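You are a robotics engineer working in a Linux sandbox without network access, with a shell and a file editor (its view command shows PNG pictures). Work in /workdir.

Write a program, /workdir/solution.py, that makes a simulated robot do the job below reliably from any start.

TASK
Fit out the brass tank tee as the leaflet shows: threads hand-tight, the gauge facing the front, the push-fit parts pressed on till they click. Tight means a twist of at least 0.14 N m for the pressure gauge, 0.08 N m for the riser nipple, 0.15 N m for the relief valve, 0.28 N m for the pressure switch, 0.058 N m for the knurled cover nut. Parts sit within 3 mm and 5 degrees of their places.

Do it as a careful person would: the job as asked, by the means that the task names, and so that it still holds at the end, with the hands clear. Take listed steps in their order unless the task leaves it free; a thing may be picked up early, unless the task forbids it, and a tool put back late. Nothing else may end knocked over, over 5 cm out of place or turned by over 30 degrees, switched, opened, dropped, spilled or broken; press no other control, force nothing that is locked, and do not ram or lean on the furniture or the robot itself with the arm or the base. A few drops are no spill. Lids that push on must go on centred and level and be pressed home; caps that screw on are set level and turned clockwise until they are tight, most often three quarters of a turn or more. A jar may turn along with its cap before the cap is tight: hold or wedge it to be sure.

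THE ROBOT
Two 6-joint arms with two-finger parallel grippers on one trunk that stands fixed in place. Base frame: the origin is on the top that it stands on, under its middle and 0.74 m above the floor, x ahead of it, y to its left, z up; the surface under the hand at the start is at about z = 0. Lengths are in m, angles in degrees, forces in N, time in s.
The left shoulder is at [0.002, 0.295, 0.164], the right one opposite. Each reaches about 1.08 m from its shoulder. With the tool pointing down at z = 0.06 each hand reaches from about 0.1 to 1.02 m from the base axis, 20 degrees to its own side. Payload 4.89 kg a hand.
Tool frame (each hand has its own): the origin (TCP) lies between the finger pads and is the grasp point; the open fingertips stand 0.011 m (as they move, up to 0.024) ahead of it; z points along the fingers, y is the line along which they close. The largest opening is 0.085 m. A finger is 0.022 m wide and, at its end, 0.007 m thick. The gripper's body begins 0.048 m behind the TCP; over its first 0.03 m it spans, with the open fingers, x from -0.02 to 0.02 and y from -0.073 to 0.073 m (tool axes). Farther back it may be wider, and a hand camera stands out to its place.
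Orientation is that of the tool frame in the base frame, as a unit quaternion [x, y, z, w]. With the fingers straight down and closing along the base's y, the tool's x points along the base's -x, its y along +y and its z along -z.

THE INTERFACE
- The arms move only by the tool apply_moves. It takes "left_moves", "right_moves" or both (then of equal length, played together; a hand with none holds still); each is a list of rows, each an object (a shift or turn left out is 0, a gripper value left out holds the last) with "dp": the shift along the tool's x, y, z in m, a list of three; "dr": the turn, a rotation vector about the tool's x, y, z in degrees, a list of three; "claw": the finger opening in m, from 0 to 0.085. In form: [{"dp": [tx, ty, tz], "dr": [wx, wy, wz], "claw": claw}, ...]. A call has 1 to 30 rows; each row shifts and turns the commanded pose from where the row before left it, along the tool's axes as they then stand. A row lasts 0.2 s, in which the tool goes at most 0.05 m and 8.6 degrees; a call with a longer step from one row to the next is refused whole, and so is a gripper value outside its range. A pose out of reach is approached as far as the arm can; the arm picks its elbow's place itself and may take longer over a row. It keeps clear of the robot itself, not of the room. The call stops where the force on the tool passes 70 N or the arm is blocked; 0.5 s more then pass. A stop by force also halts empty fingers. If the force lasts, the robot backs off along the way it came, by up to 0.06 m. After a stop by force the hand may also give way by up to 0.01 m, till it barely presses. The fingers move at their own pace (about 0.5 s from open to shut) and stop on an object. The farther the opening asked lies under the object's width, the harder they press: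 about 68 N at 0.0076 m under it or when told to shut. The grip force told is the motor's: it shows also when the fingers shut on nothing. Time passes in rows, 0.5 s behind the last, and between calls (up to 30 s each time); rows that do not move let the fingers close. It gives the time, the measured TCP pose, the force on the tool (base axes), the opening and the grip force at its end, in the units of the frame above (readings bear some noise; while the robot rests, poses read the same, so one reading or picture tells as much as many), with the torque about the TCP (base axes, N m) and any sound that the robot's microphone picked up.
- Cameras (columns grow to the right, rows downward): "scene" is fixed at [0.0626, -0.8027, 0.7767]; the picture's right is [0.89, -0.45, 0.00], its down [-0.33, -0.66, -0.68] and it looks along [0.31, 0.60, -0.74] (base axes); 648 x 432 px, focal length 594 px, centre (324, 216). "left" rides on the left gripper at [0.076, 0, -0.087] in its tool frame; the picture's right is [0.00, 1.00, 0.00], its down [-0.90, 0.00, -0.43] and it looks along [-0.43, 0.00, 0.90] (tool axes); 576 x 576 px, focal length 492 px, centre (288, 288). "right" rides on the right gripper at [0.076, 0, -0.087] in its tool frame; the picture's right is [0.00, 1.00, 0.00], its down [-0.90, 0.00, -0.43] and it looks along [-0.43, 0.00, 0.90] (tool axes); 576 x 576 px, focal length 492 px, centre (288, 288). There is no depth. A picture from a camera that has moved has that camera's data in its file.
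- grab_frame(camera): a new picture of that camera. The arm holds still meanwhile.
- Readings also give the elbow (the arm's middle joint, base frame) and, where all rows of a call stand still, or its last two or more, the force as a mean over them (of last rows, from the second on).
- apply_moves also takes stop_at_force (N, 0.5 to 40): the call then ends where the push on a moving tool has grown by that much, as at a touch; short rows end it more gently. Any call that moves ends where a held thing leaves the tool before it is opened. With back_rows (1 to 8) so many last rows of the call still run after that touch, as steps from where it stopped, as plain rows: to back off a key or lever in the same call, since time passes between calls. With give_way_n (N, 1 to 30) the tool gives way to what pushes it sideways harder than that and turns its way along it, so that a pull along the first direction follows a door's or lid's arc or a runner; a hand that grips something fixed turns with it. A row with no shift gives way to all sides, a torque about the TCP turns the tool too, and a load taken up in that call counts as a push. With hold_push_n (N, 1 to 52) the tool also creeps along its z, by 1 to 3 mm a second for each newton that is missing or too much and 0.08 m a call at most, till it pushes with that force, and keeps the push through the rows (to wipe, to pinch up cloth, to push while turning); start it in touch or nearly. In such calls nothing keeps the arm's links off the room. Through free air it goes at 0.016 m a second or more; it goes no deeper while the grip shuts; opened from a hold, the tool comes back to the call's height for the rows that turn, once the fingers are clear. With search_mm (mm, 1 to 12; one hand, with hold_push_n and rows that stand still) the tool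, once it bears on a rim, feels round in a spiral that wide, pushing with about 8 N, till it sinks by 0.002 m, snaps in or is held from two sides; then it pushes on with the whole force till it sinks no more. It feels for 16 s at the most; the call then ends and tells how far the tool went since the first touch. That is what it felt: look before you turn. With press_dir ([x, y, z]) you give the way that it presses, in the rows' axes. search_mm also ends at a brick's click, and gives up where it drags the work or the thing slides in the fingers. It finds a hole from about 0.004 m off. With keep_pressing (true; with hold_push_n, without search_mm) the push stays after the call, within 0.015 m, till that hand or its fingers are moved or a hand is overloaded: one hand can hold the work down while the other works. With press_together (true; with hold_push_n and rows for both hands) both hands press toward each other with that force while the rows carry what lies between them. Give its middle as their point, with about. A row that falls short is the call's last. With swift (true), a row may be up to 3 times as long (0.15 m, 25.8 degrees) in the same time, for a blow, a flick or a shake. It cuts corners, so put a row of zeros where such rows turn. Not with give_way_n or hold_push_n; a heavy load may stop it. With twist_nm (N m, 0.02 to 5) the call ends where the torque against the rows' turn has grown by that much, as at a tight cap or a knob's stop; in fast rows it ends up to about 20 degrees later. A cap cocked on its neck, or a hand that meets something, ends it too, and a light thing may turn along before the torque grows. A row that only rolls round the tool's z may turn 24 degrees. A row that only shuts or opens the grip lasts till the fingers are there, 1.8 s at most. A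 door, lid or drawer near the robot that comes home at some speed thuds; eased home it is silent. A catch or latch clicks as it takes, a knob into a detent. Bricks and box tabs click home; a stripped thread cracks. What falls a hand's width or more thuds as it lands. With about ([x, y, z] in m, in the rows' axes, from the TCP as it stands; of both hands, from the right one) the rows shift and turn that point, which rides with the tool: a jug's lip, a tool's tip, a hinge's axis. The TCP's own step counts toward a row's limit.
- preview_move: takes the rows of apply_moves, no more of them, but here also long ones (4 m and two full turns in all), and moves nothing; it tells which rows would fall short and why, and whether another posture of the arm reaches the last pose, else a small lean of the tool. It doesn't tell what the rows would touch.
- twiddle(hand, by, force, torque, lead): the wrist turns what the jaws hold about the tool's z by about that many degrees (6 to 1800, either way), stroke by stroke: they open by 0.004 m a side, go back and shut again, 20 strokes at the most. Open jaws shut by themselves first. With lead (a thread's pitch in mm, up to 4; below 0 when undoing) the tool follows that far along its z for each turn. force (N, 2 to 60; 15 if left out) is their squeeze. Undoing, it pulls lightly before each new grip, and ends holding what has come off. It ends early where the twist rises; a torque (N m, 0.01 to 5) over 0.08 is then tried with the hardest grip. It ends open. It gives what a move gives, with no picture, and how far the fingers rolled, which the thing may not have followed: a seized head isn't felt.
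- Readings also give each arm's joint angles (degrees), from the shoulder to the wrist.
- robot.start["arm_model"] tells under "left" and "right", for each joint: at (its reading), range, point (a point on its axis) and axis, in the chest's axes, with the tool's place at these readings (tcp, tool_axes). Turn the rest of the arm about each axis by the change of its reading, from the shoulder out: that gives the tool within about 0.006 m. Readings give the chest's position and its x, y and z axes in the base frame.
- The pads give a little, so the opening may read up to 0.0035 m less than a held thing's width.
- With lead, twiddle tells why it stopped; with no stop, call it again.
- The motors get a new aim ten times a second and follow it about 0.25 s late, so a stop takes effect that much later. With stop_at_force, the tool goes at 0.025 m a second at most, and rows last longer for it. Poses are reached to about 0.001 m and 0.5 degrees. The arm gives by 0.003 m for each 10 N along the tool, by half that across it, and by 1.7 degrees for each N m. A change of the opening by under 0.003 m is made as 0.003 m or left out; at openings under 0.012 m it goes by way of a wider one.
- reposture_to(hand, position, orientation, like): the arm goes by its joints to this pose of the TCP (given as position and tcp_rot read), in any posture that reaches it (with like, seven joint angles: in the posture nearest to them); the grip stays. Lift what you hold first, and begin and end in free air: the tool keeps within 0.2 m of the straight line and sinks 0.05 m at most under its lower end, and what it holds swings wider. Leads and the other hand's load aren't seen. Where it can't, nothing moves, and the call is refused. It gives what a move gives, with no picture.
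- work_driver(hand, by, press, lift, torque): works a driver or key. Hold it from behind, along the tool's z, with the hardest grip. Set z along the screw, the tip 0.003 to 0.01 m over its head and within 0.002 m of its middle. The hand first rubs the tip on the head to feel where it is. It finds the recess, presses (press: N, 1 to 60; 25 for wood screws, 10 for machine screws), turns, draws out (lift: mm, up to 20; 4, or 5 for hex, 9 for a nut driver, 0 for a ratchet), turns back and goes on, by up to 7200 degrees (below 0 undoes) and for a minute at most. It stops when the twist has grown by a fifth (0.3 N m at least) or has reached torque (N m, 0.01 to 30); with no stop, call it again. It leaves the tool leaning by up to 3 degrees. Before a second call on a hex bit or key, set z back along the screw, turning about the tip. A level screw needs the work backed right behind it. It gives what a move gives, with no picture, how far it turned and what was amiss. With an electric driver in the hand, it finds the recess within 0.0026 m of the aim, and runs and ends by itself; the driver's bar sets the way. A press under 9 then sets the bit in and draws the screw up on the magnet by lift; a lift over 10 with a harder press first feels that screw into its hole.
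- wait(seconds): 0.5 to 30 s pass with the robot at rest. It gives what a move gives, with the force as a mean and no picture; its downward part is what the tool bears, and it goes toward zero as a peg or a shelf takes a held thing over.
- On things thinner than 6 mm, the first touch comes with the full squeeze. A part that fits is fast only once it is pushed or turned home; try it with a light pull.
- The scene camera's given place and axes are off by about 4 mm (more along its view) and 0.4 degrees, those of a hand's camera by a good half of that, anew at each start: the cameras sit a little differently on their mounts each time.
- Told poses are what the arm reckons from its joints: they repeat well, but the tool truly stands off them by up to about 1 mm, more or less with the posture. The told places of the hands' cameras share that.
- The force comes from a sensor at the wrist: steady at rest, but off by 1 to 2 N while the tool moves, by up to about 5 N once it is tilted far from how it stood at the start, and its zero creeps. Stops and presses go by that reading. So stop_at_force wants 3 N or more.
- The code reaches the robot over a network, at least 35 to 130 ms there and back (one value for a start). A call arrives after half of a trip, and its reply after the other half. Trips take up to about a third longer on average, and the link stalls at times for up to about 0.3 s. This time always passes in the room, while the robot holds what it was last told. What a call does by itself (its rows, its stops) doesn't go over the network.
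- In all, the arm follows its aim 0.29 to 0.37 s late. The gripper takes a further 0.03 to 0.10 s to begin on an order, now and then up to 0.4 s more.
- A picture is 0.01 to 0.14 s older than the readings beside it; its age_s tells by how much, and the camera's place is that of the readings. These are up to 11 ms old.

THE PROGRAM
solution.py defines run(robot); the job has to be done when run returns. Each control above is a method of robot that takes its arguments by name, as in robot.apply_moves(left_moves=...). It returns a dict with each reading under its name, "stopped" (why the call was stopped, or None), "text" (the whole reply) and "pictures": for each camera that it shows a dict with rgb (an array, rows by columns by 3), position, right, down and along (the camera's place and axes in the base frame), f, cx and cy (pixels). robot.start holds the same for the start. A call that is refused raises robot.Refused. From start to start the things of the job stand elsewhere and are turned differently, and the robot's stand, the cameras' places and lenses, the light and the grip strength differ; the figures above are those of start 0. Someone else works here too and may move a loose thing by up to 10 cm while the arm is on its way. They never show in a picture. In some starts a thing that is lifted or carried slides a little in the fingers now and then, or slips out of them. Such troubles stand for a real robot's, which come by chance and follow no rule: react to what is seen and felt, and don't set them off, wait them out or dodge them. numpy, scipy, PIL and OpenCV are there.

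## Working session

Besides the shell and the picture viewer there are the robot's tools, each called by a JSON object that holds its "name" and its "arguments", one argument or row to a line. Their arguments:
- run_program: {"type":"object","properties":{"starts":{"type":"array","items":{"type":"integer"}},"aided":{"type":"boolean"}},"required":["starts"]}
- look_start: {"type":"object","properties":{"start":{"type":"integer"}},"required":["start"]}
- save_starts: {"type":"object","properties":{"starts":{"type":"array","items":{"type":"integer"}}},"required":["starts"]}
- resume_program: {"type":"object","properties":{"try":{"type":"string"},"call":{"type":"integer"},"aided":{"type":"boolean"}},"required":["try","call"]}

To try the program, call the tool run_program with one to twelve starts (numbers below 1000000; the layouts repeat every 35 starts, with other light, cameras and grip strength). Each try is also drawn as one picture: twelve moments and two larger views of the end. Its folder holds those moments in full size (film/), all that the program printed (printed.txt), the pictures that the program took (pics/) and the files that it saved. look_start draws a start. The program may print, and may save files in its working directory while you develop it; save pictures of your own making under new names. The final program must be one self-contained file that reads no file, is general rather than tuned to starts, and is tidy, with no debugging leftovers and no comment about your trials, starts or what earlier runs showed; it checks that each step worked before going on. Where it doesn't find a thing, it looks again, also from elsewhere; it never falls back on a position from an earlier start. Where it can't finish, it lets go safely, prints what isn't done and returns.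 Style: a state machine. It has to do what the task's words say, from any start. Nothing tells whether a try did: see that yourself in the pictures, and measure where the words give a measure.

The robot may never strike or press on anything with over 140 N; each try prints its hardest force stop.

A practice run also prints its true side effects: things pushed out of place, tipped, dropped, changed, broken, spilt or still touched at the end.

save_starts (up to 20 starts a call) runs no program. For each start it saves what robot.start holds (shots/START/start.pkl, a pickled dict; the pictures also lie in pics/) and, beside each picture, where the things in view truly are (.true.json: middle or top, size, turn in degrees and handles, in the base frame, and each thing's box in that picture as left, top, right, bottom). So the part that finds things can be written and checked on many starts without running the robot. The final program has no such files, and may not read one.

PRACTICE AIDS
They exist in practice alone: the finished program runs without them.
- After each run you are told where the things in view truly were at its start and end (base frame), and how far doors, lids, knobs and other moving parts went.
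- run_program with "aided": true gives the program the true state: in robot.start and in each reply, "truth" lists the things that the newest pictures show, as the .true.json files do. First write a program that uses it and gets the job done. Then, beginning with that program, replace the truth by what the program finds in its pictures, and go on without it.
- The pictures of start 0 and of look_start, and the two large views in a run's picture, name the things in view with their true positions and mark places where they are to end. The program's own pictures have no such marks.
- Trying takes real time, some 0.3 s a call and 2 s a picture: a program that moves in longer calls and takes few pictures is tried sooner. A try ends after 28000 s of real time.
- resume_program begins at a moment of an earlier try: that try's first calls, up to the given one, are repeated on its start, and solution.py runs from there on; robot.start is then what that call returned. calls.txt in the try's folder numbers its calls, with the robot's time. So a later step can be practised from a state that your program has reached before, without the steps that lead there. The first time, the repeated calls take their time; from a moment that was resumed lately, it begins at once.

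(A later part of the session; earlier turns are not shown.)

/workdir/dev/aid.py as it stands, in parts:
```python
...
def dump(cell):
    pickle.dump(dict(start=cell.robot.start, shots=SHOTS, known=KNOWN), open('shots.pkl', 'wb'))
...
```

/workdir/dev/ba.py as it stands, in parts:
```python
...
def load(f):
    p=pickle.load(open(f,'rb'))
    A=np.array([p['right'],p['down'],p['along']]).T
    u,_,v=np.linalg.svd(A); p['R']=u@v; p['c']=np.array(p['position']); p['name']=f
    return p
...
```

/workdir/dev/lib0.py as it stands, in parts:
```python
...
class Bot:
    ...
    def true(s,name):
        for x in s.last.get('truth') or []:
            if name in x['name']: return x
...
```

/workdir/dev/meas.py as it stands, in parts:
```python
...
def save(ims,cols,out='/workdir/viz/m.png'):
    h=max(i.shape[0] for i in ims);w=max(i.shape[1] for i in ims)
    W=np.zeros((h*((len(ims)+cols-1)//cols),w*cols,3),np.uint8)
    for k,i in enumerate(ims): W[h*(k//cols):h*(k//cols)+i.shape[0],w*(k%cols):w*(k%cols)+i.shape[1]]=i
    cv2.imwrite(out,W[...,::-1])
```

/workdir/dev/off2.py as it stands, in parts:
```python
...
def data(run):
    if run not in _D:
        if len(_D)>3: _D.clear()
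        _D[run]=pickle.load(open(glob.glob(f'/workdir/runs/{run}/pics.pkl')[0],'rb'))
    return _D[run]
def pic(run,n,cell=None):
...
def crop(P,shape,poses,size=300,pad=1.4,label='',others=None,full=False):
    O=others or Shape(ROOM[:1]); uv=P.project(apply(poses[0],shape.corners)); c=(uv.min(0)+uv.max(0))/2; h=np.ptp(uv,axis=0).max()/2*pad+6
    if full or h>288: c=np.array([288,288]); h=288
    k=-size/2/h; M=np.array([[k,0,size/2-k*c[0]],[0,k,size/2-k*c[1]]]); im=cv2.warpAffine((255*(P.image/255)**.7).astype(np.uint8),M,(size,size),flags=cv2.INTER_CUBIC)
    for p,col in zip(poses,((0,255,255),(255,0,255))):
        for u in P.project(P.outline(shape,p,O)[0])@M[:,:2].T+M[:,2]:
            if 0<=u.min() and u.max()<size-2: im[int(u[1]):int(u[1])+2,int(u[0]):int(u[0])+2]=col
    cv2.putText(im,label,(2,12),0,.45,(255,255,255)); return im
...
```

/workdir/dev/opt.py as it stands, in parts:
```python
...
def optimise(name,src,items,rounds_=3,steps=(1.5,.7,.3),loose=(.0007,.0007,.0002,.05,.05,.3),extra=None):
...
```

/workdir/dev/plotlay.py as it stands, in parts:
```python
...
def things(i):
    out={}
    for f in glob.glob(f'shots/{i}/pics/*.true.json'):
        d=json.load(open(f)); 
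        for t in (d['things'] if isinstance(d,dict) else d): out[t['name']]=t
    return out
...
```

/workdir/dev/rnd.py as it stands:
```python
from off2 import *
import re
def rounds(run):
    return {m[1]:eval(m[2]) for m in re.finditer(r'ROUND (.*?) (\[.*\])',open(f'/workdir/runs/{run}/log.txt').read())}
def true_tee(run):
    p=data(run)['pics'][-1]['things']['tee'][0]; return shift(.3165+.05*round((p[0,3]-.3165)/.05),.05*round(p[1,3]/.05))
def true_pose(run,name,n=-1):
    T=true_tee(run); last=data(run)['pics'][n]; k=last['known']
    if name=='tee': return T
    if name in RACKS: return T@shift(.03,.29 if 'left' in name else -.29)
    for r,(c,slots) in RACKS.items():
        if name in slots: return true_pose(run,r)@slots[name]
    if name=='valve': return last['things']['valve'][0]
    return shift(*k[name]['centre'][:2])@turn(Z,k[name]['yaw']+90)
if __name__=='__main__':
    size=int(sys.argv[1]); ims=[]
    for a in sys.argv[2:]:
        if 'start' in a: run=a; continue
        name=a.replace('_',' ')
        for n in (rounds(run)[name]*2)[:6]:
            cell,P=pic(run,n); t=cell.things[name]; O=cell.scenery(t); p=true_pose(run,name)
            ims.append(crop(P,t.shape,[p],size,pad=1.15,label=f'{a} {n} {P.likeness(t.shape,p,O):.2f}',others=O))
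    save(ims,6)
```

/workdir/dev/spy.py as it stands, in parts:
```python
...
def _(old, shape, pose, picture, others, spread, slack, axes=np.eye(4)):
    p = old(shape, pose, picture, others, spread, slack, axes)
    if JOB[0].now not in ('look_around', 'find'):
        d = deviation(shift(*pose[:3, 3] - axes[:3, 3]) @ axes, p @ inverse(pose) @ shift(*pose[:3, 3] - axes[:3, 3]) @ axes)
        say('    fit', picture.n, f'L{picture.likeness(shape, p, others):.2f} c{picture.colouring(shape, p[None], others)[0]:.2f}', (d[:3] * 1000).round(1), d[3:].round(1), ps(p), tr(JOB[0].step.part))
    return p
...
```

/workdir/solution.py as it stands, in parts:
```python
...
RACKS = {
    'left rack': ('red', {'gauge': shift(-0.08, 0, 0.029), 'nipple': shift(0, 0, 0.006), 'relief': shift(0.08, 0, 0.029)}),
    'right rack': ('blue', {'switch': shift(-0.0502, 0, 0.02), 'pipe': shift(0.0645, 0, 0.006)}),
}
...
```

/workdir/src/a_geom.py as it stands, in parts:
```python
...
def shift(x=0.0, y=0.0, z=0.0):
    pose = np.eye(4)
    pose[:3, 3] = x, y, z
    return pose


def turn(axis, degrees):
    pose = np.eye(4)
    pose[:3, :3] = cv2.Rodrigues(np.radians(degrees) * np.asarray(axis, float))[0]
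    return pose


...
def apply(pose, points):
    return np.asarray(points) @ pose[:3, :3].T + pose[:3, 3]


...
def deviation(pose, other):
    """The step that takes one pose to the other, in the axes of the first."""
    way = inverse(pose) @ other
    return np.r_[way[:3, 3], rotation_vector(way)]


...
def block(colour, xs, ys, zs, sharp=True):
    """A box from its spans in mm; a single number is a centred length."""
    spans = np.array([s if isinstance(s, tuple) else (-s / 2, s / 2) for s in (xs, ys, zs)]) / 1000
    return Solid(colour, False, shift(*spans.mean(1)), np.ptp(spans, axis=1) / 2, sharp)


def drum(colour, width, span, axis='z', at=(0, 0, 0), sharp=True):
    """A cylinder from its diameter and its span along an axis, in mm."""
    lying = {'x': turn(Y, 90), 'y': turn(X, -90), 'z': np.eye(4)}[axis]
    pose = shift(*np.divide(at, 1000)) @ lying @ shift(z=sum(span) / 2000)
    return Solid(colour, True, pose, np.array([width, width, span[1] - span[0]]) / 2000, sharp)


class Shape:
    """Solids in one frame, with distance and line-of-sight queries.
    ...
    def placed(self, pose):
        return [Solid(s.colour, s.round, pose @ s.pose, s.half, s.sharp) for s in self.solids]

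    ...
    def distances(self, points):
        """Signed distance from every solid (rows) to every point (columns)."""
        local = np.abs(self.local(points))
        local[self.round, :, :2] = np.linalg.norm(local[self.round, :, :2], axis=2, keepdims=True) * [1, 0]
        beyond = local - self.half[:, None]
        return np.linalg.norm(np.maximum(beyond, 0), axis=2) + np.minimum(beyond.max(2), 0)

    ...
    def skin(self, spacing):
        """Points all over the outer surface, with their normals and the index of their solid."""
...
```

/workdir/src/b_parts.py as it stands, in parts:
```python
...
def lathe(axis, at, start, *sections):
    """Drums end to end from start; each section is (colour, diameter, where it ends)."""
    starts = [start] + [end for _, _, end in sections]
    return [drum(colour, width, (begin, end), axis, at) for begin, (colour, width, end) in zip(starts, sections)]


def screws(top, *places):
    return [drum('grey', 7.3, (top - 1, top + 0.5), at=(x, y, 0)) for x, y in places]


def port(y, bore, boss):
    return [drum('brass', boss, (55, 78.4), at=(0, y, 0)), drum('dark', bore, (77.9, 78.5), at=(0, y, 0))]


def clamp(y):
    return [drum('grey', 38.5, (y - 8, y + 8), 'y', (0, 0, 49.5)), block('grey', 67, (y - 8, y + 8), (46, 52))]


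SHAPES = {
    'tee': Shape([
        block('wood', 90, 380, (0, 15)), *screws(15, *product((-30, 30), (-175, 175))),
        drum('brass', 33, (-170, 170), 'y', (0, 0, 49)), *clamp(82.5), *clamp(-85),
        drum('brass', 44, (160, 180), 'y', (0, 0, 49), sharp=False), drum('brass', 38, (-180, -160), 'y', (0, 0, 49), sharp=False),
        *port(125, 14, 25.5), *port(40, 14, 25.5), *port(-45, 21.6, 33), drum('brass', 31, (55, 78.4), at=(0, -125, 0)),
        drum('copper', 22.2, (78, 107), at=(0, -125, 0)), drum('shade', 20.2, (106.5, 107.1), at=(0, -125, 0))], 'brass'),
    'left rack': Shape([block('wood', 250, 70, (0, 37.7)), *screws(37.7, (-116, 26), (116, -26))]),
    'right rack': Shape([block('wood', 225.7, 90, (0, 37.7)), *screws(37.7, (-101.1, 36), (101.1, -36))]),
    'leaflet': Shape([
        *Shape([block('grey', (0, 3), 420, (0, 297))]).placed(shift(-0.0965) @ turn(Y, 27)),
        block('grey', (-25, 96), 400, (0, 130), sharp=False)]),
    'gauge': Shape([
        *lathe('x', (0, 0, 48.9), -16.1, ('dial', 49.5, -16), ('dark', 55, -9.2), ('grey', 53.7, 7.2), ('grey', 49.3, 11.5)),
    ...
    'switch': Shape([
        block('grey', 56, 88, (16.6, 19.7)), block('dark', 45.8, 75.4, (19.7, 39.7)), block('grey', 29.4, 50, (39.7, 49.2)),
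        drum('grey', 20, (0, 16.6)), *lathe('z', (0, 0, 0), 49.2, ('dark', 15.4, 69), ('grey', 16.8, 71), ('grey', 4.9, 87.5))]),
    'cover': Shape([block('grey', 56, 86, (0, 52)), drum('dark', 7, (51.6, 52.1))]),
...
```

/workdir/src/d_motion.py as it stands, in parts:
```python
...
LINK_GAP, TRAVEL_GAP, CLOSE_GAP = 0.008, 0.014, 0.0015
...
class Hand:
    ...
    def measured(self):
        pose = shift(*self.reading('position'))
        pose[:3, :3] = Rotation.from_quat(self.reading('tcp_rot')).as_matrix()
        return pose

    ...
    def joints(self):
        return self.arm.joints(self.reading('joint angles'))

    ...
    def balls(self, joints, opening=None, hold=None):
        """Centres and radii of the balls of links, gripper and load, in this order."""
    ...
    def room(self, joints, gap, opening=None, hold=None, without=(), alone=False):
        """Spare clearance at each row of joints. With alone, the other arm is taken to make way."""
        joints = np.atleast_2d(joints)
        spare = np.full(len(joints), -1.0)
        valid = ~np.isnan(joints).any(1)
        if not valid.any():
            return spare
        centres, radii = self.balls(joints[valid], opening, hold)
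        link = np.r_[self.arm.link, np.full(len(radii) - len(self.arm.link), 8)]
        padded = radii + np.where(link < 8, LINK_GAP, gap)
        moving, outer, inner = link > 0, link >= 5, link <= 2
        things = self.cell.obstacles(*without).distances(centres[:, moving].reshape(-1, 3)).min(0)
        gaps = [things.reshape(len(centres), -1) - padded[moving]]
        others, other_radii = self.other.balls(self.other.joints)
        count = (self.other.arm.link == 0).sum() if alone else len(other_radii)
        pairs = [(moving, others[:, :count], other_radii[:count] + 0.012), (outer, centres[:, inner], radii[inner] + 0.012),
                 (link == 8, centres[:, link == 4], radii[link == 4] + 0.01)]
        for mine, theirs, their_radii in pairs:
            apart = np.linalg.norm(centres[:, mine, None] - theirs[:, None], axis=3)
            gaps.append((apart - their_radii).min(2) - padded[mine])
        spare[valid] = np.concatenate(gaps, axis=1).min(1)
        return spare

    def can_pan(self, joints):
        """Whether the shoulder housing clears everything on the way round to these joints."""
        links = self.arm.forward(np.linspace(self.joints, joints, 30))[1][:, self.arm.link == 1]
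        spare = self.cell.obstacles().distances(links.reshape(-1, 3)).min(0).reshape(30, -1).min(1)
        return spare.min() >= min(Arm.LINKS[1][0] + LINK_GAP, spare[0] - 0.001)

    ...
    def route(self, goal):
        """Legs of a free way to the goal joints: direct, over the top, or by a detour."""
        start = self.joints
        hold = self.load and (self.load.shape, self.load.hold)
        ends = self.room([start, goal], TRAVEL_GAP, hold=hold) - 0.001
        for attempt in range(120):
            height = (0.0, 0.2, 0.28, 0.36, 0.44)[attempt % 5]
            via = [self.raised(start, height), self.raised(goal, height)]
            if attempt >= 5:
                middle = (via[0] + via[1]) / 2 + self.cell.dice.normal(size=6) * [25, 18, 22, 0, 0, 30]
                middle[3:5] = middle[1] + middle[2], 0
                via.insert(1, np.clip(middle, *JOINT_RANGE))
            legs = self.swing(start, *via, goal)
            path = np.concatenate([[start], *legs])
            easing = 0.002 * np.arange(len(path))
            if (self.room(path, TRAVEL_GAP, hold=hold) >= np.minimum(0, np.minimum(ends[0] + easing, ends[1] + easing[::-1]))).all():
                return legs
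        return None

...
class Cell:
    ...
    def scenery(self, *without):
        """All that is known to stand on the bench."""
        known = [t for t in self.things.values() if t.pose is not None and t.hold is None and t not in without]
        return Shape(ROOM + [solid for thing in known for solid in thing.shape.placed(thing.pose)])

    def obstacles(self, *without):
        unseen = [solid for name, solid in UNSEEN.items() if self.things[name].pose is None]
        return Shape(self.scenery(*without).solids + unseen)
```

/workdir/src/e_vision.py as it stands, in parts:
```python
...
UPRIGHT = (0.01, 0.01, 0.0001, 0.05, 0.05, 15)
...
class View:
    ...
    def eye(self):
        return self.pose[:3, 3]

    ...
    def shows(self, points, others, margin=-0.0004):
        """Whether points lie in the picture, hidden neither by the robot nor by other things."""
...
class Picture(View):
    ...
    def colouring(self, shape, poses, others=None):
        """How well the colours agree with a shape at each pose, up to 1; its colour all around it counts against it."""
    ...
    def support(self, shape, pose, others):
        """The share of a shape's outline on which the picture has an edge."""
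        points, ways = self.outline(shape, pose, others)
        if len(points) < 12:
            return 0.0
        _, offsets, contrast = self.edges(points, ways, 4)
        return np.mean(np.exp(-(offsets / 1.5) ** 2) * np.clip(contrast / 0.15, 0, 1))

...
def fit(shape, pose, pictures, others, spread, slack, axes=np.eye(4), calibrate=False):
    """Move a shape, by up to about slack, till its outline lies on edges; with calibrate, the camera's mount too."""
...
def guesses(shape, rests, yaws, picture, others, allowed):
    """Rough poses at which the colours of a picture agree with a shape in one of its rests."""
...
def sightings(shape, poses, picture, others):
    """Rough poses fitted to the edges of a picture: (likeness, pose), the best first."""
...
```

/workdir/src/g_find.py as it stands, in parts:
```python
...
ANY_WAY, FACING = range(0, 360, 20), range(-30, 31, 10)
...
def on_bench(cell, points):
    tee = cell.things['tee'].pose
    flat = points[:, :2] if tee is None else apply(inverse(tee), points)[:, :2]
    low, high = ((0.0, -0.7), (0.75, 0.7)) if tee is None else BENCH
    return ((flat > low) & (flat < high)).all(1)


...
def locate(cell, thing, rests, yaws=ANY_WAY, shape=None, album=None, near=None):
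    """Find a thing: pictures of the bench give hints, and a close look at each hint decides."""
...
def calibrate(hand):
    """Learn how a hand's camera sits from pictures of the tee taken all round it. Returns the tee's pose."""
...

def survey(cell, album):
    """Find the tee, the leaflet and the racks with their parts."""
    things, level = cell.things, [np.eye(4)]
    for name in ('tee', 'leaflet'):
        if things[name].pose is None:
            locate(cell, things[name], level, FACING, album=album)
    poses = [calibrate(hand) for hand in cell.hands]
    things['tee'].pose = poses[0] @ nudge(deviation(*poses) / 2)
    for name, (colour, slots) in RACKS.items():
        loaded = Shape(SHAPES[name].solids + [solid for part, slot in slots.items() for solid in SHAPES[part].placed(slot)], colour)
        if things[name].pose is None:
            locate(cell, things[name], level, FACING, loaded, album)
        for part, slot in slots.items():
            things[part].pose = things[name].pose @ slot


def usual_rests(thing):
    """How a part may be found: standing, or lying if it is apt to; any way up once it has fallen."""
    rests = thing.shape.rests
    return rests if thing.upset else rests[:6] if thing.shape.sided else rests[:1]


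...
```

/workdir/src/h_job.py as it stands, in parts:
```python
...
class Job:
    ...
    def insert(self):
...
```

View /workdir/viz/m.png

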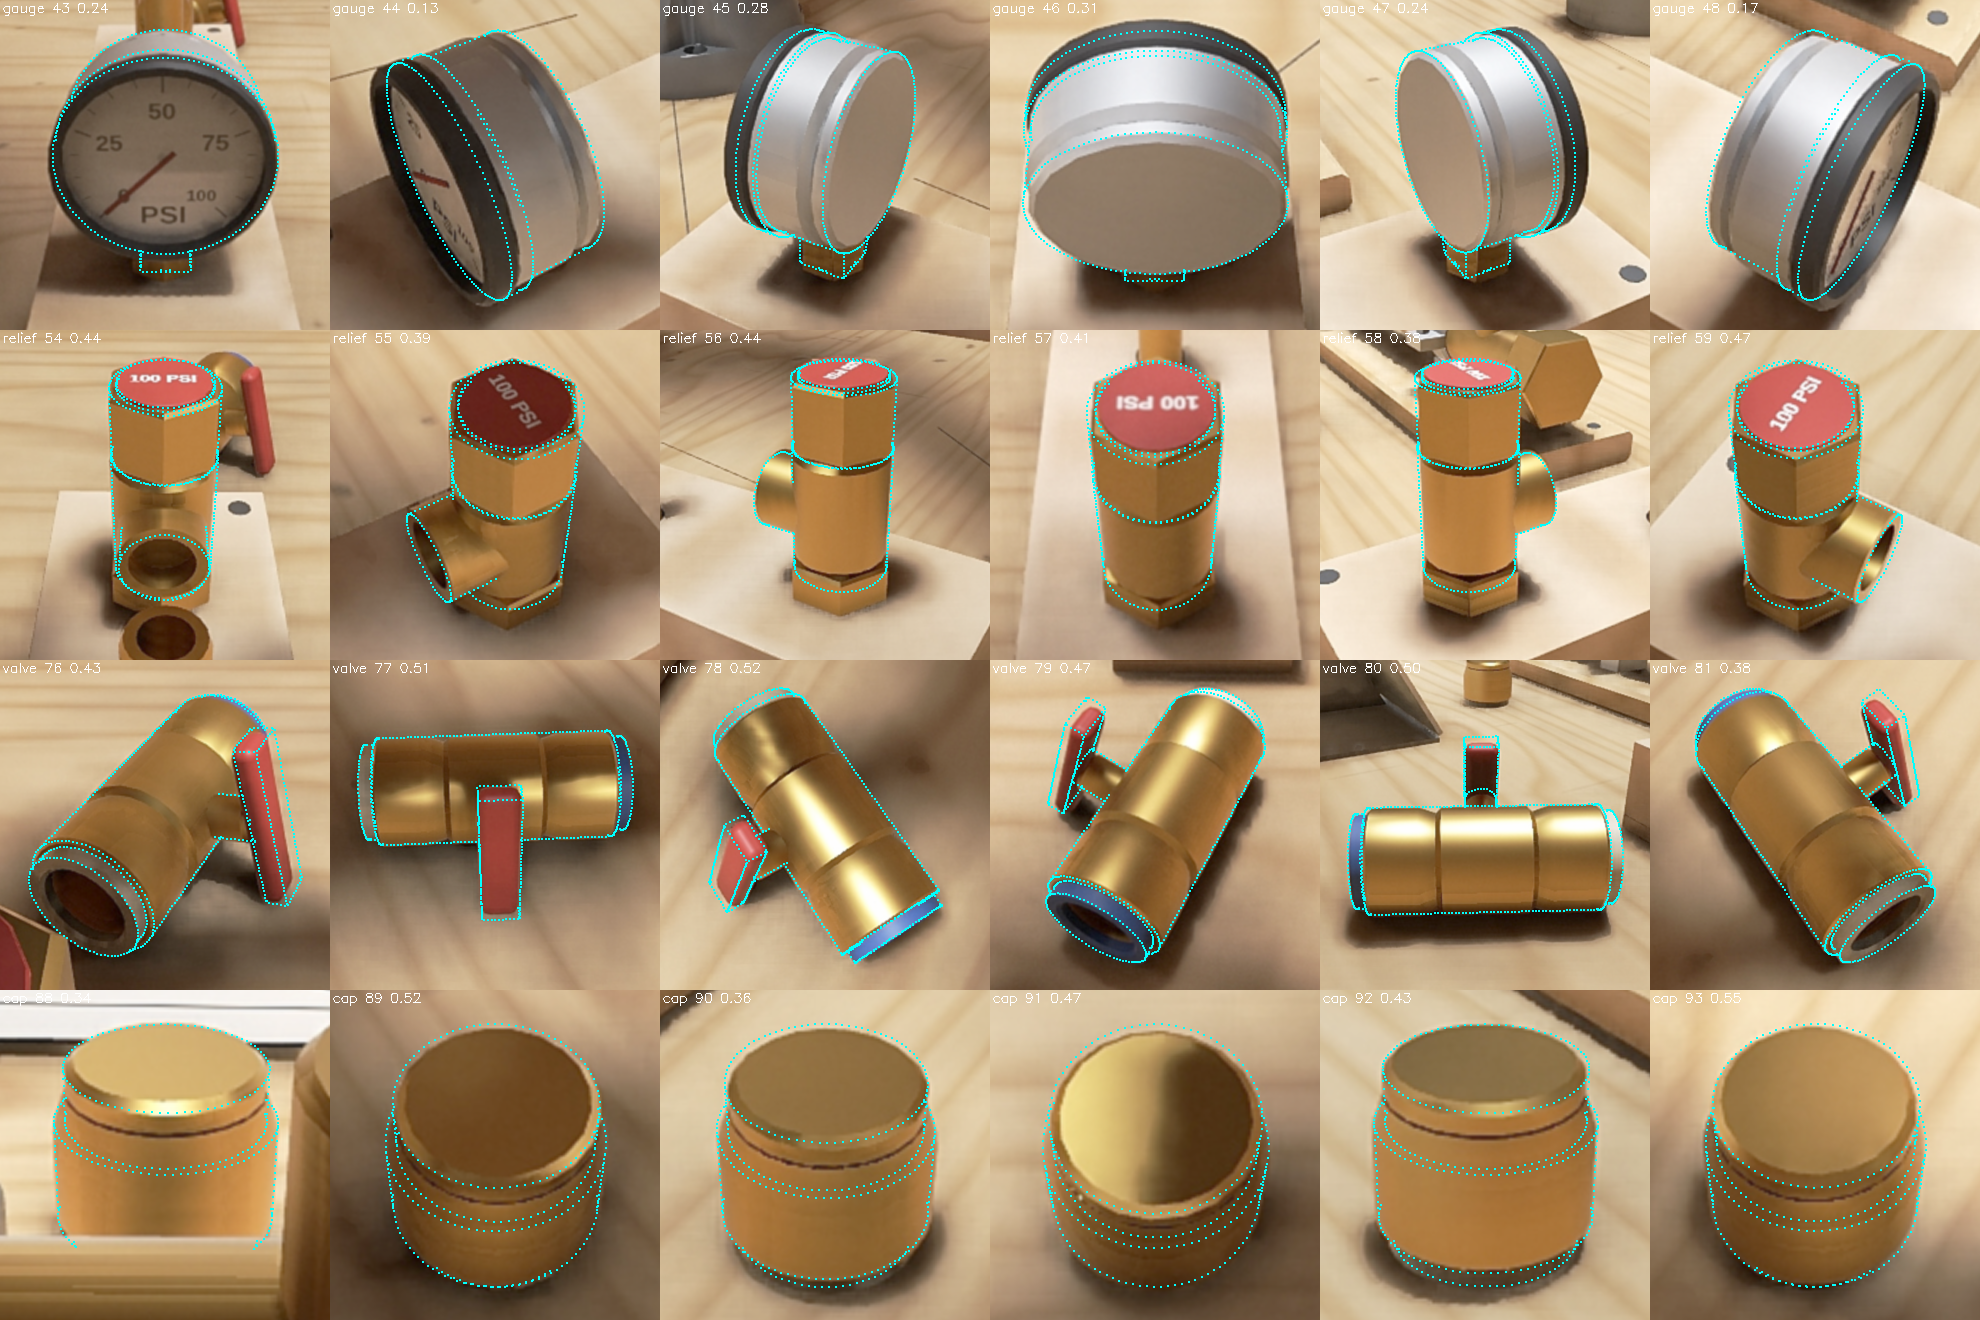

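```bash
cd /workdir; sed -i 's/P.likeness(t.shape,p,O)/P.support(t.shape,p,O)/' dev/rnd.py; sed -i 's/^    save(ims,6)/    save(ims,6); print("ok")/' dev/rnd.py; python dev/rnd.py 300 023_start1 right_rack 023_start0 switch
```

```text
ok
```

View /workdir/viz/m.png

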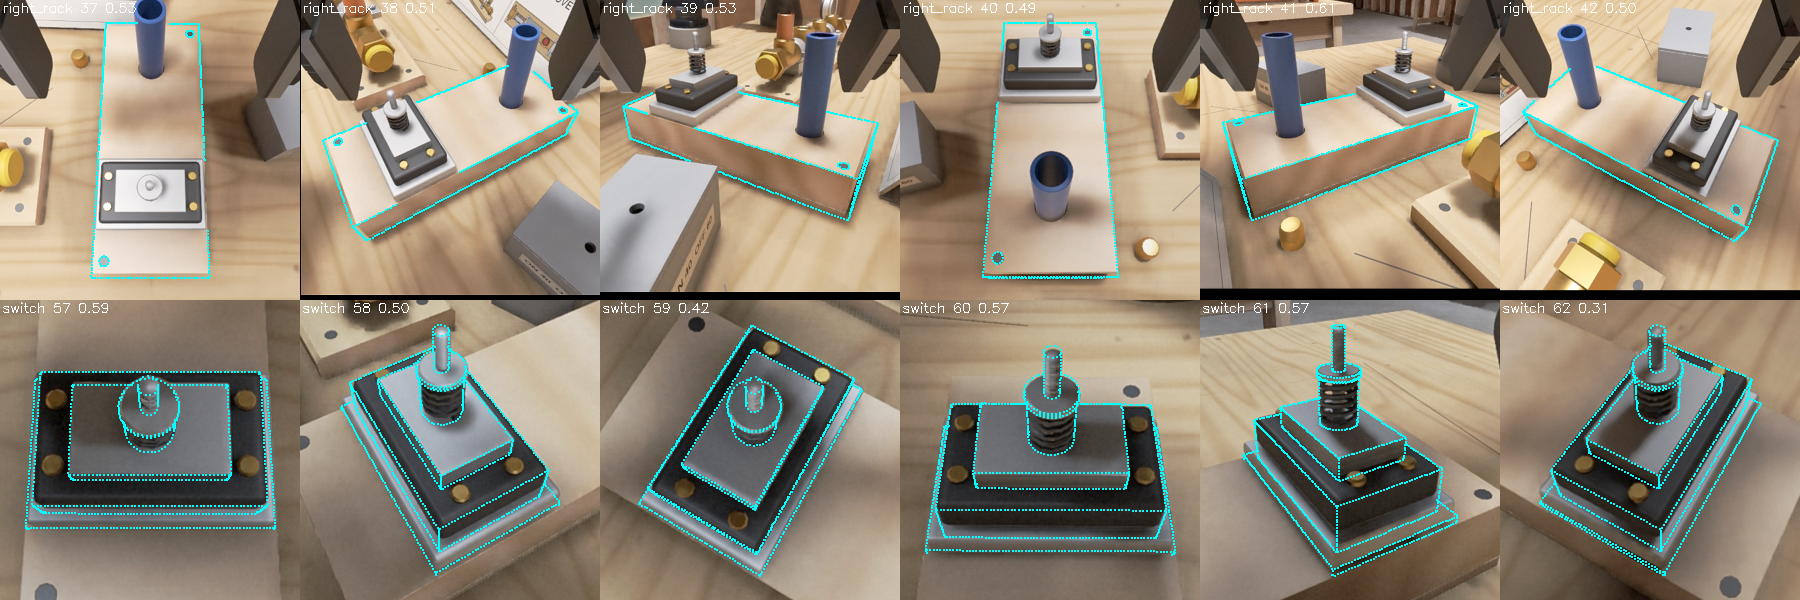

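```bash
cd /workdir; python - <<'E'
p='dev/opt.py'; s=open(p).read()
s=s.replace("        tot=0\n","        tot=0\n        if S.half.min()<=0: return 0\n"); open(p,'w').write(s)
p='dev/opt2.py'; s=open(p).read()
s=s.replace("    optimise('right rack'","    0 and optimise('right rack'").replace("    optimise('leaflet'","  elif sys.argv[1]=='c':\n    optimise('leaflet'"); open(p,'w').write(s)
E
(python dev/opt2.py a > /tmp/o1.txt 2>&1 &  python dev/opt2.py c > /tmp/o2.txt 2>&1; wait); cut -c1-900 /tmp/o1.txt /tmp/o2.txt
```

```text
switch 0 0.49 0.55
switch 1 0.607 0.641
switch 2 0.653 0.659
[drum('grey', 20, (0, 18)), block('grey', 57.3, 83.2, (17, 23.6)), block('dark', 43.2, 74.3, (23.6, 41.2)), block('grey', 29.7, 50, (41.2, 49.2)), drum('dark', 15.3, (49.2, 69)), drum('grey', 16.8, (69, 71)), drum('grey', 4.8, (71, 86.8)), *(drum('brass', 3.5, (41.2, 41.3), at=(x, y, 0)) for x, y in product((-11, 11), (-31, 31)))]
offsets [ 0.2159 -0.001   0.0106 -0.0002  0.0005 -0.0218] support [0.49 0.64 0.66 0.67 0.71 0.74]
Traceback (most recent call last):
  File "/workdir/dev/opt2.py", line 22, in <module>
    optimise('leaflet',"Shape([block('grey', (0, <t=3>), <w=420>, (0, <h=309>))]).placed(shift(-<x=96.5> / 1000) @ turn(Y, <a=31>))",scan('leaflet',.7,6),3,(2,1,.4),(.001,.001,.0002,.05,.05,.4))
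                                                                                                                                     ~~~~^^^^^^^^^^^^^^^^
  File "/workdir/dev/opt2.py", line 12, in scan
    p=true_pose(run,name,0 if name=='leaflet' else -1); O=cell.scenery(cell.things[name]); pts=apply(p,SHAPES[name].skin(.03)[0]); pts=pts[pts[:,2]>.005]
  File "/workdir/dev/rnd.py", line 14, in true_pose
    return shift(*k[name]['centre'][:2])@turn(Z,k[name]['yaw']+90)
                  ~^^^^^^
KeyError: 'leaflet'
```

```bash
cd /workdir; sed -i "s/p=true_pose(run,name,0 if name=='leaflet' else -1)/p=true_pose(run,name,6 if name=='leaflet' else -1)/" dev/opt2.py; python dev/opt2.py c 2>&1 | tail -8 | cut -c1-400; python - <<'E'
import sys; sys.path.insert(0,'/workdir/dev')
from rnd import *
run='023_start21'; d=data(run); prev=None
for n,p in enumerate(d['pics']):
    k=p['known'].get('leaflet'); k=k and (k['centre'],k['yaw'])
    if k!=prev: print(n,k,p['hand'],p['reply']['t'],p['reply'][p['hand']+'_position']); prev=k
E
```

```text
16
leaflet 0 0.398 0.561
leaflet 1 0.659 0.689
leaflet 2 0.713 0.714
Shape([block('grey', (0, 0.4), 421.2, (0, 316.6))]).placed(shift(-95.5 / 1000) @ turn(Y, 29))
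offsets [ 0.582   0.0324  0.02    0.0013 -0.0007 -0.1282] support [0.54 0.69 0.72 0.75 0.81 0.82]
2 ([0.616, -0.097, 0.133], -96.0) right 6.9 [0.42, -0.1689, 0.3623]
69 ([0.618, -0.098, 0.133], -96.0) right 522.1 [0.4842, -0.1971, 0.0736]
```

```bash
cd /workdir; python - <<'E'
p='src/b_parts.py'; s=open(p).read()
a=s.index("def port("); b=s.index("    'gauge': Shape(")
s=s[:a]+"""def port(y, bore, boss):
    return lathe('z', (0, y, 0), 55, ('brass', boss, 79.7), ('dark', bore, 79.8))


def clamp(y):
    return [drum('grey', 38.6, (y - 9.7, y + 9.7), 'y', (0, 0, 47.3)), block('grey', 64.5, (y - 9.7, y + 9.7), (46, 53.2))]


SHAPES = {
    'tee': Shape([
        block('wood', 90, 382, (0, 15.3)), *screws(15.3, *product((-30, 30), (-175.8, 175.8))),
        drum('brass', 32.6, (-170, 170), 'y', (0, 0, 49.8)), *clamp(82.9), *clamp(-85.9),
        drum('brass', 44, (160, 180), 'y', (0, 0, 49), sharp=False), drum('brass', 38, (-180, -160), 'y', (0, 0, 49), sharp=False),
        *port(125, 15.8, 23.6), *port(40, 15.8, 23.6), *port(-45, 23.4, 31.2), drum('brass', 29, (55, 77), at=(0, -125, 0), sharp=False),
        *lathe('z', (0, -125, 0), 77, ('copper', 22, 107), ('shade', 19.5, 107.1))], 'brass'),
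    'left rack': Shape([block('wood', 250, 70, (0, 37.5)), *screws(37.5, (-116, 26), (116, -26))]),
    'right rack': Shape([block('wood', 220, 90, (0, 37.5)), *screws(37.5, (-101, 36), (101, -36))]),
    'leaflet': Shape([
        *Shape([block('grey', (0, 1), 421, (0, 316))]).placed(shift(-0.0955) @ turn(Y, 29)),
        block('grey', (-20, 96), 400, (0, 130), sharp=False)]),
"""+s[b:]
s=s.replace("""block('grey', 56, 88, (16.6, 19.7)), block('dark', 45.8, 75.4, (19.7, 39.7)), block('grey', 29.4, 50, (39.7, 49.2)),
        drum('grey', 20, (0, 16.6)),""","""block('grey', 56.5, 84, (17.3, 23.6)), block('dark', 44.5, 74.8, (23.6, 40.6)), block('grey', 29.6, 50, (40.6, 49.2)),
        drum('grey', 20, (0, 17.3)),""")
open(p,'w').write(s)
E
cat > /tmp/v.py <<'E'
import sys; sys.path.insert(0,'/workdir/dev')
from rnd import *
run='023_start48'; d=data(run); ims=[]; pics=[]
ns=[n for n,p in enumerate(d['pics']) if n>5][:8]
print([(n,d['pics'][n]['hand']) for n in ns])
cell,_=pic(run,ns[0])
for h in cell.hands:
    h.mount=np.eye(4); ps=[pic(run,n,cell)[1] for n in ns if d['pics'][n]['hand']==h.name]; tee=cell.things['tee']; O=cell.scenery(tee); pose=tee.pose
    for slack in (.006,.002):
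        pose=fit(tee.shape,pose,ps,O,UPRIGHT,slack,calibrate=True); print(h.name,pose[:3,3],deviation(np.eye(4),h.mount)*[1e3,1e3,1e3,1,1,1],[round(P.support(tee.shape,pose,O),2) for P in ps])
    ims+=[crop(P,tee.shape,[pose],450,full=True,others=O) for P in ps]
save(ims,4)
E
python /tmp/v.py
```

```text
[(6, 'left'), (7, 'left'), (8, 'left'), (9, 'left'), (10, 'left'), (11, 'left'), (12, 'left'), (13, 'left')]
left [ 0.3159 -0.1502 -0.    ] [-3.0181 -1.1061 -4.1262  0.1624  0.0534  0.1111] [np.float64(0.81), np.float64(0.83), np.float64(0.69), np.float64(0.83), np.float64(0.79), np.float64(0.82), np.float64(0.68), np.float64(0.82)]
left [ 0.3159 -0.1502 -0.    ] [-3.0205 -1.0979 -4.1199  0.1637  0.0541  0.1095] [np.float64(0.81), np.float64(0.83), np.float64(0.69), np.float64(0.83), np.float64(0.79), np.float64(0.82), np.float64(0.68), np.float64(0.82)]Traceback (most recent call last):
  File "/tmp/v.py", line 10, in <module>
    pose=fit(tee.shape,pose,ps,O,UPRIGHT,slack,calibrate=True); print(h.name,pose[:3,3],deviation(np.eye(4),h.mount)*[1e3,1e3,1e3,1,1,1],[round(P.support(tee.shape,pose,O),2) for P in ps])
  File "/workdir/src/e_vision.py", line 161, in fit
    hand, state, fitted = pictures[0].hand, np.zeros(12), pose
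                          ~~~~~~~~^^^
IndexError: list index out of range
```

```bash
cd /workdir; cat > /tmp/v.py <<'E'
import sys; sys.path.insert(0,'/workdir/dev')
from rnd import *
run='023_start48'; d=data(run)
print([(n,p['hand'][0]) for n,p in enumerate(d['pics'])][:12])
cell,P=pic(run,9); h=cell.hands[1]; print(h.joints,h.measured[:3,3], cell.hands[0].joints)
print(h.room(h.joints,TRAVEL_GAP))
c,r=h.balls(h.joints); O=cell.obstacles(); D=O.distances(c[0])-r
i,j=np.unravel_index(np.argsort(D[:,4:],axis=None)[:4],D[:,4:].shape); 
for a,b in zip(i,j+4): print(O.solids[a].colour,O.solids[a].pose[:3,3],O.solids[a].half,b,c[0,b],D[a,b])
for pan in range(-100,100,10): print(pan,h.can_pan(h.joints*[0,1,1,1,1,1]+[pan,0,0,0,0,0]),end=' ')
E
python /tmp/v.py; tail -30 runs/023_start48/calls.txt | head -12
```

```text
[(0, 'l'), (1, 'r'), (2, 'l'), (3, 'l'), (4, 'l'), (5, 'l'), (6, 'l'), (7, 'l'), (8, 'l'), (9, 'l'), (10, 'l'), (11, 'l')]
[-90.3 -17.4 106.3  89.    0.  -90.3] [ 0.1921 -0.786   0.3349] [-42.2   7.  106.  117.   -9.2  67.6]
[-0.0259]
wood [ 0.4   -0.425  0.06 ] [0.2   0.175 0.06 ] 7 [ 0.2173 -0.4209  0.1641] -0.0179
wood [ 0.4   -0.425  0.06 ] [0.2   0.175 0.06 ] 6 [ 0.1787 -0.4207  0.1641] -0.013017417120341372
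wood [ 0.4   -0.425  0.06 ] [0.2   0.175 0.06 ] 8 [ 0.198  -0.4208  0.1641] -0.007854744655196512
wood [ 0.4   -0.425  0.06 ] [0.2   0.175 0.06 ] 5 [ 0.14   -0.4205  0.1641] 0.01243050274622326
-100 True -90 True -80 True -70 True -60 True -50 True -40 True -30 True -20 True -10 True 0 True 10 True 20 True 30 True 40 True 50 True 60 True 70 True 80 True 90 True 51 212.8 s apply_moves
52 214.3 s apply_moves
53 214.4 s grab_frame
54 216.8 s apply_moves
55 216.9 s grab_frame
56 223.2 s apply_moves
57 254.2 s apply_moves
58 255.2 s apply_moves
59 261.4 s apply_moves
60 261.5 s grab_frame
61 265.1 s apply_moves
62 265.1 s grab_frame
```

```bash
cd /workdir; python - <<'E'
p='src/d_motion.py'; s=open(p).read()
s=s.replace("""        moving, outer, inner = link > 0, link >= 5, link <= 2
        things = self.cell.obstacles(*without).distances(centres[:, moving].reshape(-1, 3)).min(0)
        gaps = [things.reshape(len(centres), -1) - padded[moving]]""","""        moving, outer, inner = link > 0, link >= 5, link <= 2
        things = self.cell.obstacles(*without).distances(centres[:, link > 1].reshape(-1, 3)).min(0)
        gaps = [things.reshape(len(centres), -1) - padded[link > 1]]""")
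s=s.replace('''        """Spare clearance at each row of joints. With alone, the other arm is taken to make way."""''','''        """Spare clearance beyond the shoulder at each row of joints. With alone, the other arm is taken to make way."""''')
s=s.replace("""            if (self.room(path, TRAVEL_GAP, hold=hold) >= np.minimum(0, np.minimum(ends[0] + easing, ends[1] + easing[::-1]))).all():
""","""            least = np.minimum(0, np.minimum(ends[0] + easing, ends[1] + easing[::-1]))
            if (self.room(path, TRAVEL_GAP, hold=hold) >= least).all() and all(map(self.can_pan, via)):
""")
open(p,'w').write(s)
p='src/g_find.py'; s=open(p).read()
a=s.index("    poses = [calibrate(hand)"); b=s.index("    for name, (colour, slots) in RACKS")
cal=s[a:b]; s=s[:a]+s[b:]
s=s.replace("""            things[part].pose = things[name].pose @ slot
""","""            things[part].pose = things[name].pose @ slot
"""+cal)
s=s.replace("""        loaded = Shape(SHAPES[name].solids + [solid for part, slot in slots.items() for solid in SHAPES[part].placed(slot)], colour)
        if things[name].pose is None:
            locate(cell, things[name], level, FACING, loaded, album)
""","""        if things[name].pose is None:
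            locate(cell, things[name], level, FACING, loaded_rack(name), album)
""").replace("for name, (colour, slots) in RACKS","for name, (_, slots) in RACKS")
s=s.replace('''def survey(''','''def loaded_rack(name):
    colour, slots = RACKS[name]
    return Shape(SHAPES[name].solids + [solid for part, slot in slots.items() for solid in SHAPES[part].placed(slot)], colour)


def survey(''')
open(p,'w').write(s)
E
cat > dev/ev.py <<'E'
"""Detector statistics on survey pictures."""
from rnd import *
def truth_valve(run):
    last=data(run)['pics'][-1]; p=last['things']['valve'][0]; k=last['known'].get('valve')
    return p if p is not None and k and np.linalg.norm(apply(p,[-.009,0,.041])[:2]-k['centre'][:2])<.008 else None
def first_known(run):
    k={}
    for p in data(run)['pics'][::-1]: k.update(p['known'])
    return k
def evaluate(run,names,step=1):
    d=data(run); K=first_known(run); T=true_tee(run); true={'tee':T}
    for r,(c,slots) in RACKS.items():
        true[r]=T@shift(.03,.29 if 'left' in r else -.29)
        for k,s in slots.items(): true[k]=true[r]@s
    for k in ('leaflet','cover','nut','cap'): true[k]=shift(*K[k]['centre'][:2])@turn(Z,K[k]['yaw']+90) if k in K else None
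    true['valve']=next((p['things']['valve'][0] for p in d['pics'] if p['things']['valve'][0] is not None),None)
    order=['tee','leaflet','left rack','right rack','cover','valve','cap','nut']; out=[]
    ns=[n for n,p in enumerate(d['pics']) if not p['state'] or p['state'][0] in('look_around','start')][::step]
    for n in ns:
        cell,P=pic(run,n)
        for name in names:
            before=order[:order.index(name)]; before+=[k for r in before if r in RACKS for k in RACKS[r][1]]
            for k,t in cell.things.items(): t.pose=true[k] if k in before else None
            if name in order[4:]:
                for h,M in zip(cell.hands,d['pics'][-1]['mounts']): h.mount=M
            t=cell.things[name]; O=cell.scenery(t); S=LOADED.get(name) or t.shape; big=name in order[:4]
            rough=guesses(S,[np.eye(4)] if big else usual_rests(t),FACING if big else ANY_WAY,P,O,lambda p:on_bench(cell,p))
            found=sightings(S,rough,P,O); vis=0; dist=9
            if true[name] is not None:
                pts=apply(true[name],S.skin(S.size/8)[0]); pts=pts[pts[:,2]>.004]; vis=P.shows(pts,O).mean(); c=apply(true[name],S.middle); dist=np.linalg.norm(c-P.eye)
            rec=[(l,np.linalg.norm(apply(p,S.middle)-c) if true[name] is not None else 9,np.linalg.norm(apply(p,S.middle)-P.eye),p,P.support(S,p,O),P.colouring(S,p[None],O)[0]) for l,p in found]
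            out.append(dict(run=run,n=n,name=name,vis=vis,dist=dist,rec=rec,true=true[name]))
    return out
LOADED={r:loaded_rack(r) for r in RACKS}
def report(out):
    for name in dict.fromkeys(o['name'] for o in out):
        os_=[o for o in out if o['name']==name]; near=1.6*np.clip(1.15*(LOADED.get(name) or SHAPES[name]).size,.22,.6)
        for tag,sel in (('near',lambda d:d<near),('far',lambda d:d>=near)):
            tp=sorted((max([r[0] for r in o['rec'] if r[1]<.012],default=0),o['run'][4:],o['n']) for o in os_ if o['vis']>.85 and sel(o['dist']))
            fp=sorted([(r[0],o['run'][4:],o['n'],int(r[1]*1000)) for o in os_ for r in o['rec'] if r[1]>=.012 and sel(r[2])])[::-1]
            q=np.percentile([t[0] for t in tp],[10,25,50]).round(2) if tp else None
            print(f'{name:10} {tag:4} TP {len(tp)} {q}',' '.join(f'{l:.2f}@{r[5:]}:{n}' for l,r,n in tp[:3]),'| FP',' '.join(f'{l:.2f}@{r[5:]}:{n}({e})' for l,r,n,e in fp[:4]))
if __name__=='__main__':
    if sys.argv[1]=='r': report([o for f in sys.argv[2:] for o in pickle.load(open(f,'rb'))]); sys.exit()
    names=sys.argv[2].replace('_',' ').split(',') if sys.argv[2]!='all' else ['tee','leaflet','left rack','right rack','cover','valve','cap','nut']
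    pickle.dump([o for run in sys.argv[3:] for o in evaluate(run,names)],open(sys.argv[1],'wb'))
E
time (python dev/ev.py /tmp/a.pkl all 023_start0 023_start1 & python dev/ev.py /tmp/b.pkl all 023_start21 022_start8; wait); python dev/ev.py r /tmp/a.pkl /tmp/b.pkl
```

```text
tee        near TP 48 [0.   0.   0.47] 0.00@0:31 0.00@0:55 0.00@0:65 | FP 0.40@0:13(85) 0.38@8:31(84) 0.38@1:22(171) 0.37@21:8(170)
tee        far  TP 0 None  | FP 0.22@1:10(168) 0.22@0:11(543) 0.21@0:6(567) 0.19@0:11(420)
leaflet    near TP 18 [0. 0. 0.] 0.00@0:6 0.00@0:8 0.00@0:11 | FP 0.64@0:12(12) 0.64@1:10(13) 0.63@8:29(15) 0.61@0:6(18)
leaflet    far  TP 0 None  | FP 
left rack  near TP 42 [0.   0.41 0.56] 0.00@0:39 0.00@0:47 0.00@0:49 | FP 0.23@1:15(454) 0.19@21:32(452) 0.17@8:0(66) 0.17@0:47(17)
left rack  far  TP 3 [0.57 0.58 0.58] 0.57@0:10 0.58@8:16 0.72@8:2 | FP 0.28@1:13(20) 0.18@1:9(49) 0.16@0:7(420) 0.14@21:16(148)
right rack near TP 33 [0.   0.48 0.6 ] 0.00@0:22 0.00@0:34 0.00@1:25 | FP 0.38@21:35(21) 0.36@21:33(28) 0.33@1:39(27) 0.31@1:85(13)
right rack far  TP 7 [0.28 0.5  0.56] 0.00@21:20 0.47@1:11 0.53@21:17 | FP 0.27@1:12(38) 0.25@0:8(23) 0.22@0:7(22) 0.22@1:13(28)
cover      near TP 21 [0.61 0.67 0.69] 0.50@21:59 0.53@21:63 0.61@1:65 | FP 0.49@0:36(19) 0.46@0:75(20) 0.41@1:85(21) 0.40@0:26(25)
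cover      far  TP 33 [0.   0.76 0.83] 0.00@0:6 0.00@0:8 0.00@0:11 | FP 0.62@8:25(22) 0.53@1:2(49) 0.51@8:3(179) 0.51@8:31(20)
valve      near TP 26 [0.54 0.6  0.62] 0.53@21:85 0.54@21:75 0.54@1:76 | FP 0.41@0:64(855) 0.33@1:22(246) 0.29@0:64(855) 0.27@0:68(957)
valve      far  TP 18 [0.5  0.54 0.64] 0.27@21:25 0.46@21:37 0.51@21:4 | FP 0.41@1:32(21) 0.39@21:25(108) 0.37@0:39(33) 0.37@21:6(117)
cap        near TP 32 [0.54 0.57 0.61] 0.43@1:88 0.50@21:85 0.54@8:43 | FP 0.16@21:75(28) 0.16@0:64(481) 0.14@0:78(317) 0.14@0:64(507)
cap        far  TP 36 [0.48 0.54 0.58] 0.00@0:77 0.00@1:80 0.45@0:10 | FP 0.38@0:49(13) 0.32@1:60(594) 0.25@0:6(733) 0.24@0:11(681)
nut        near TP 43 [0.62 0.64 0.68] 0.53@1:61 0.54@1:40 0.59@21:77 | FP 0.24@1:71(14) 0.20@0:64(112) 0.20@0:36(184) 0.19@0:78(251)
nut        far  TP 37 [0.27 0.48 0.58] 0.00@1:38 0.00@21:75 0.00@21:87 | FP 0.36@1:60(392) 0.31@0:6(317) 0.27@0:11(289) 0.25@0:6(145)
real	6m8.449s
user	9m52.652s
sys	0m1.692s
```

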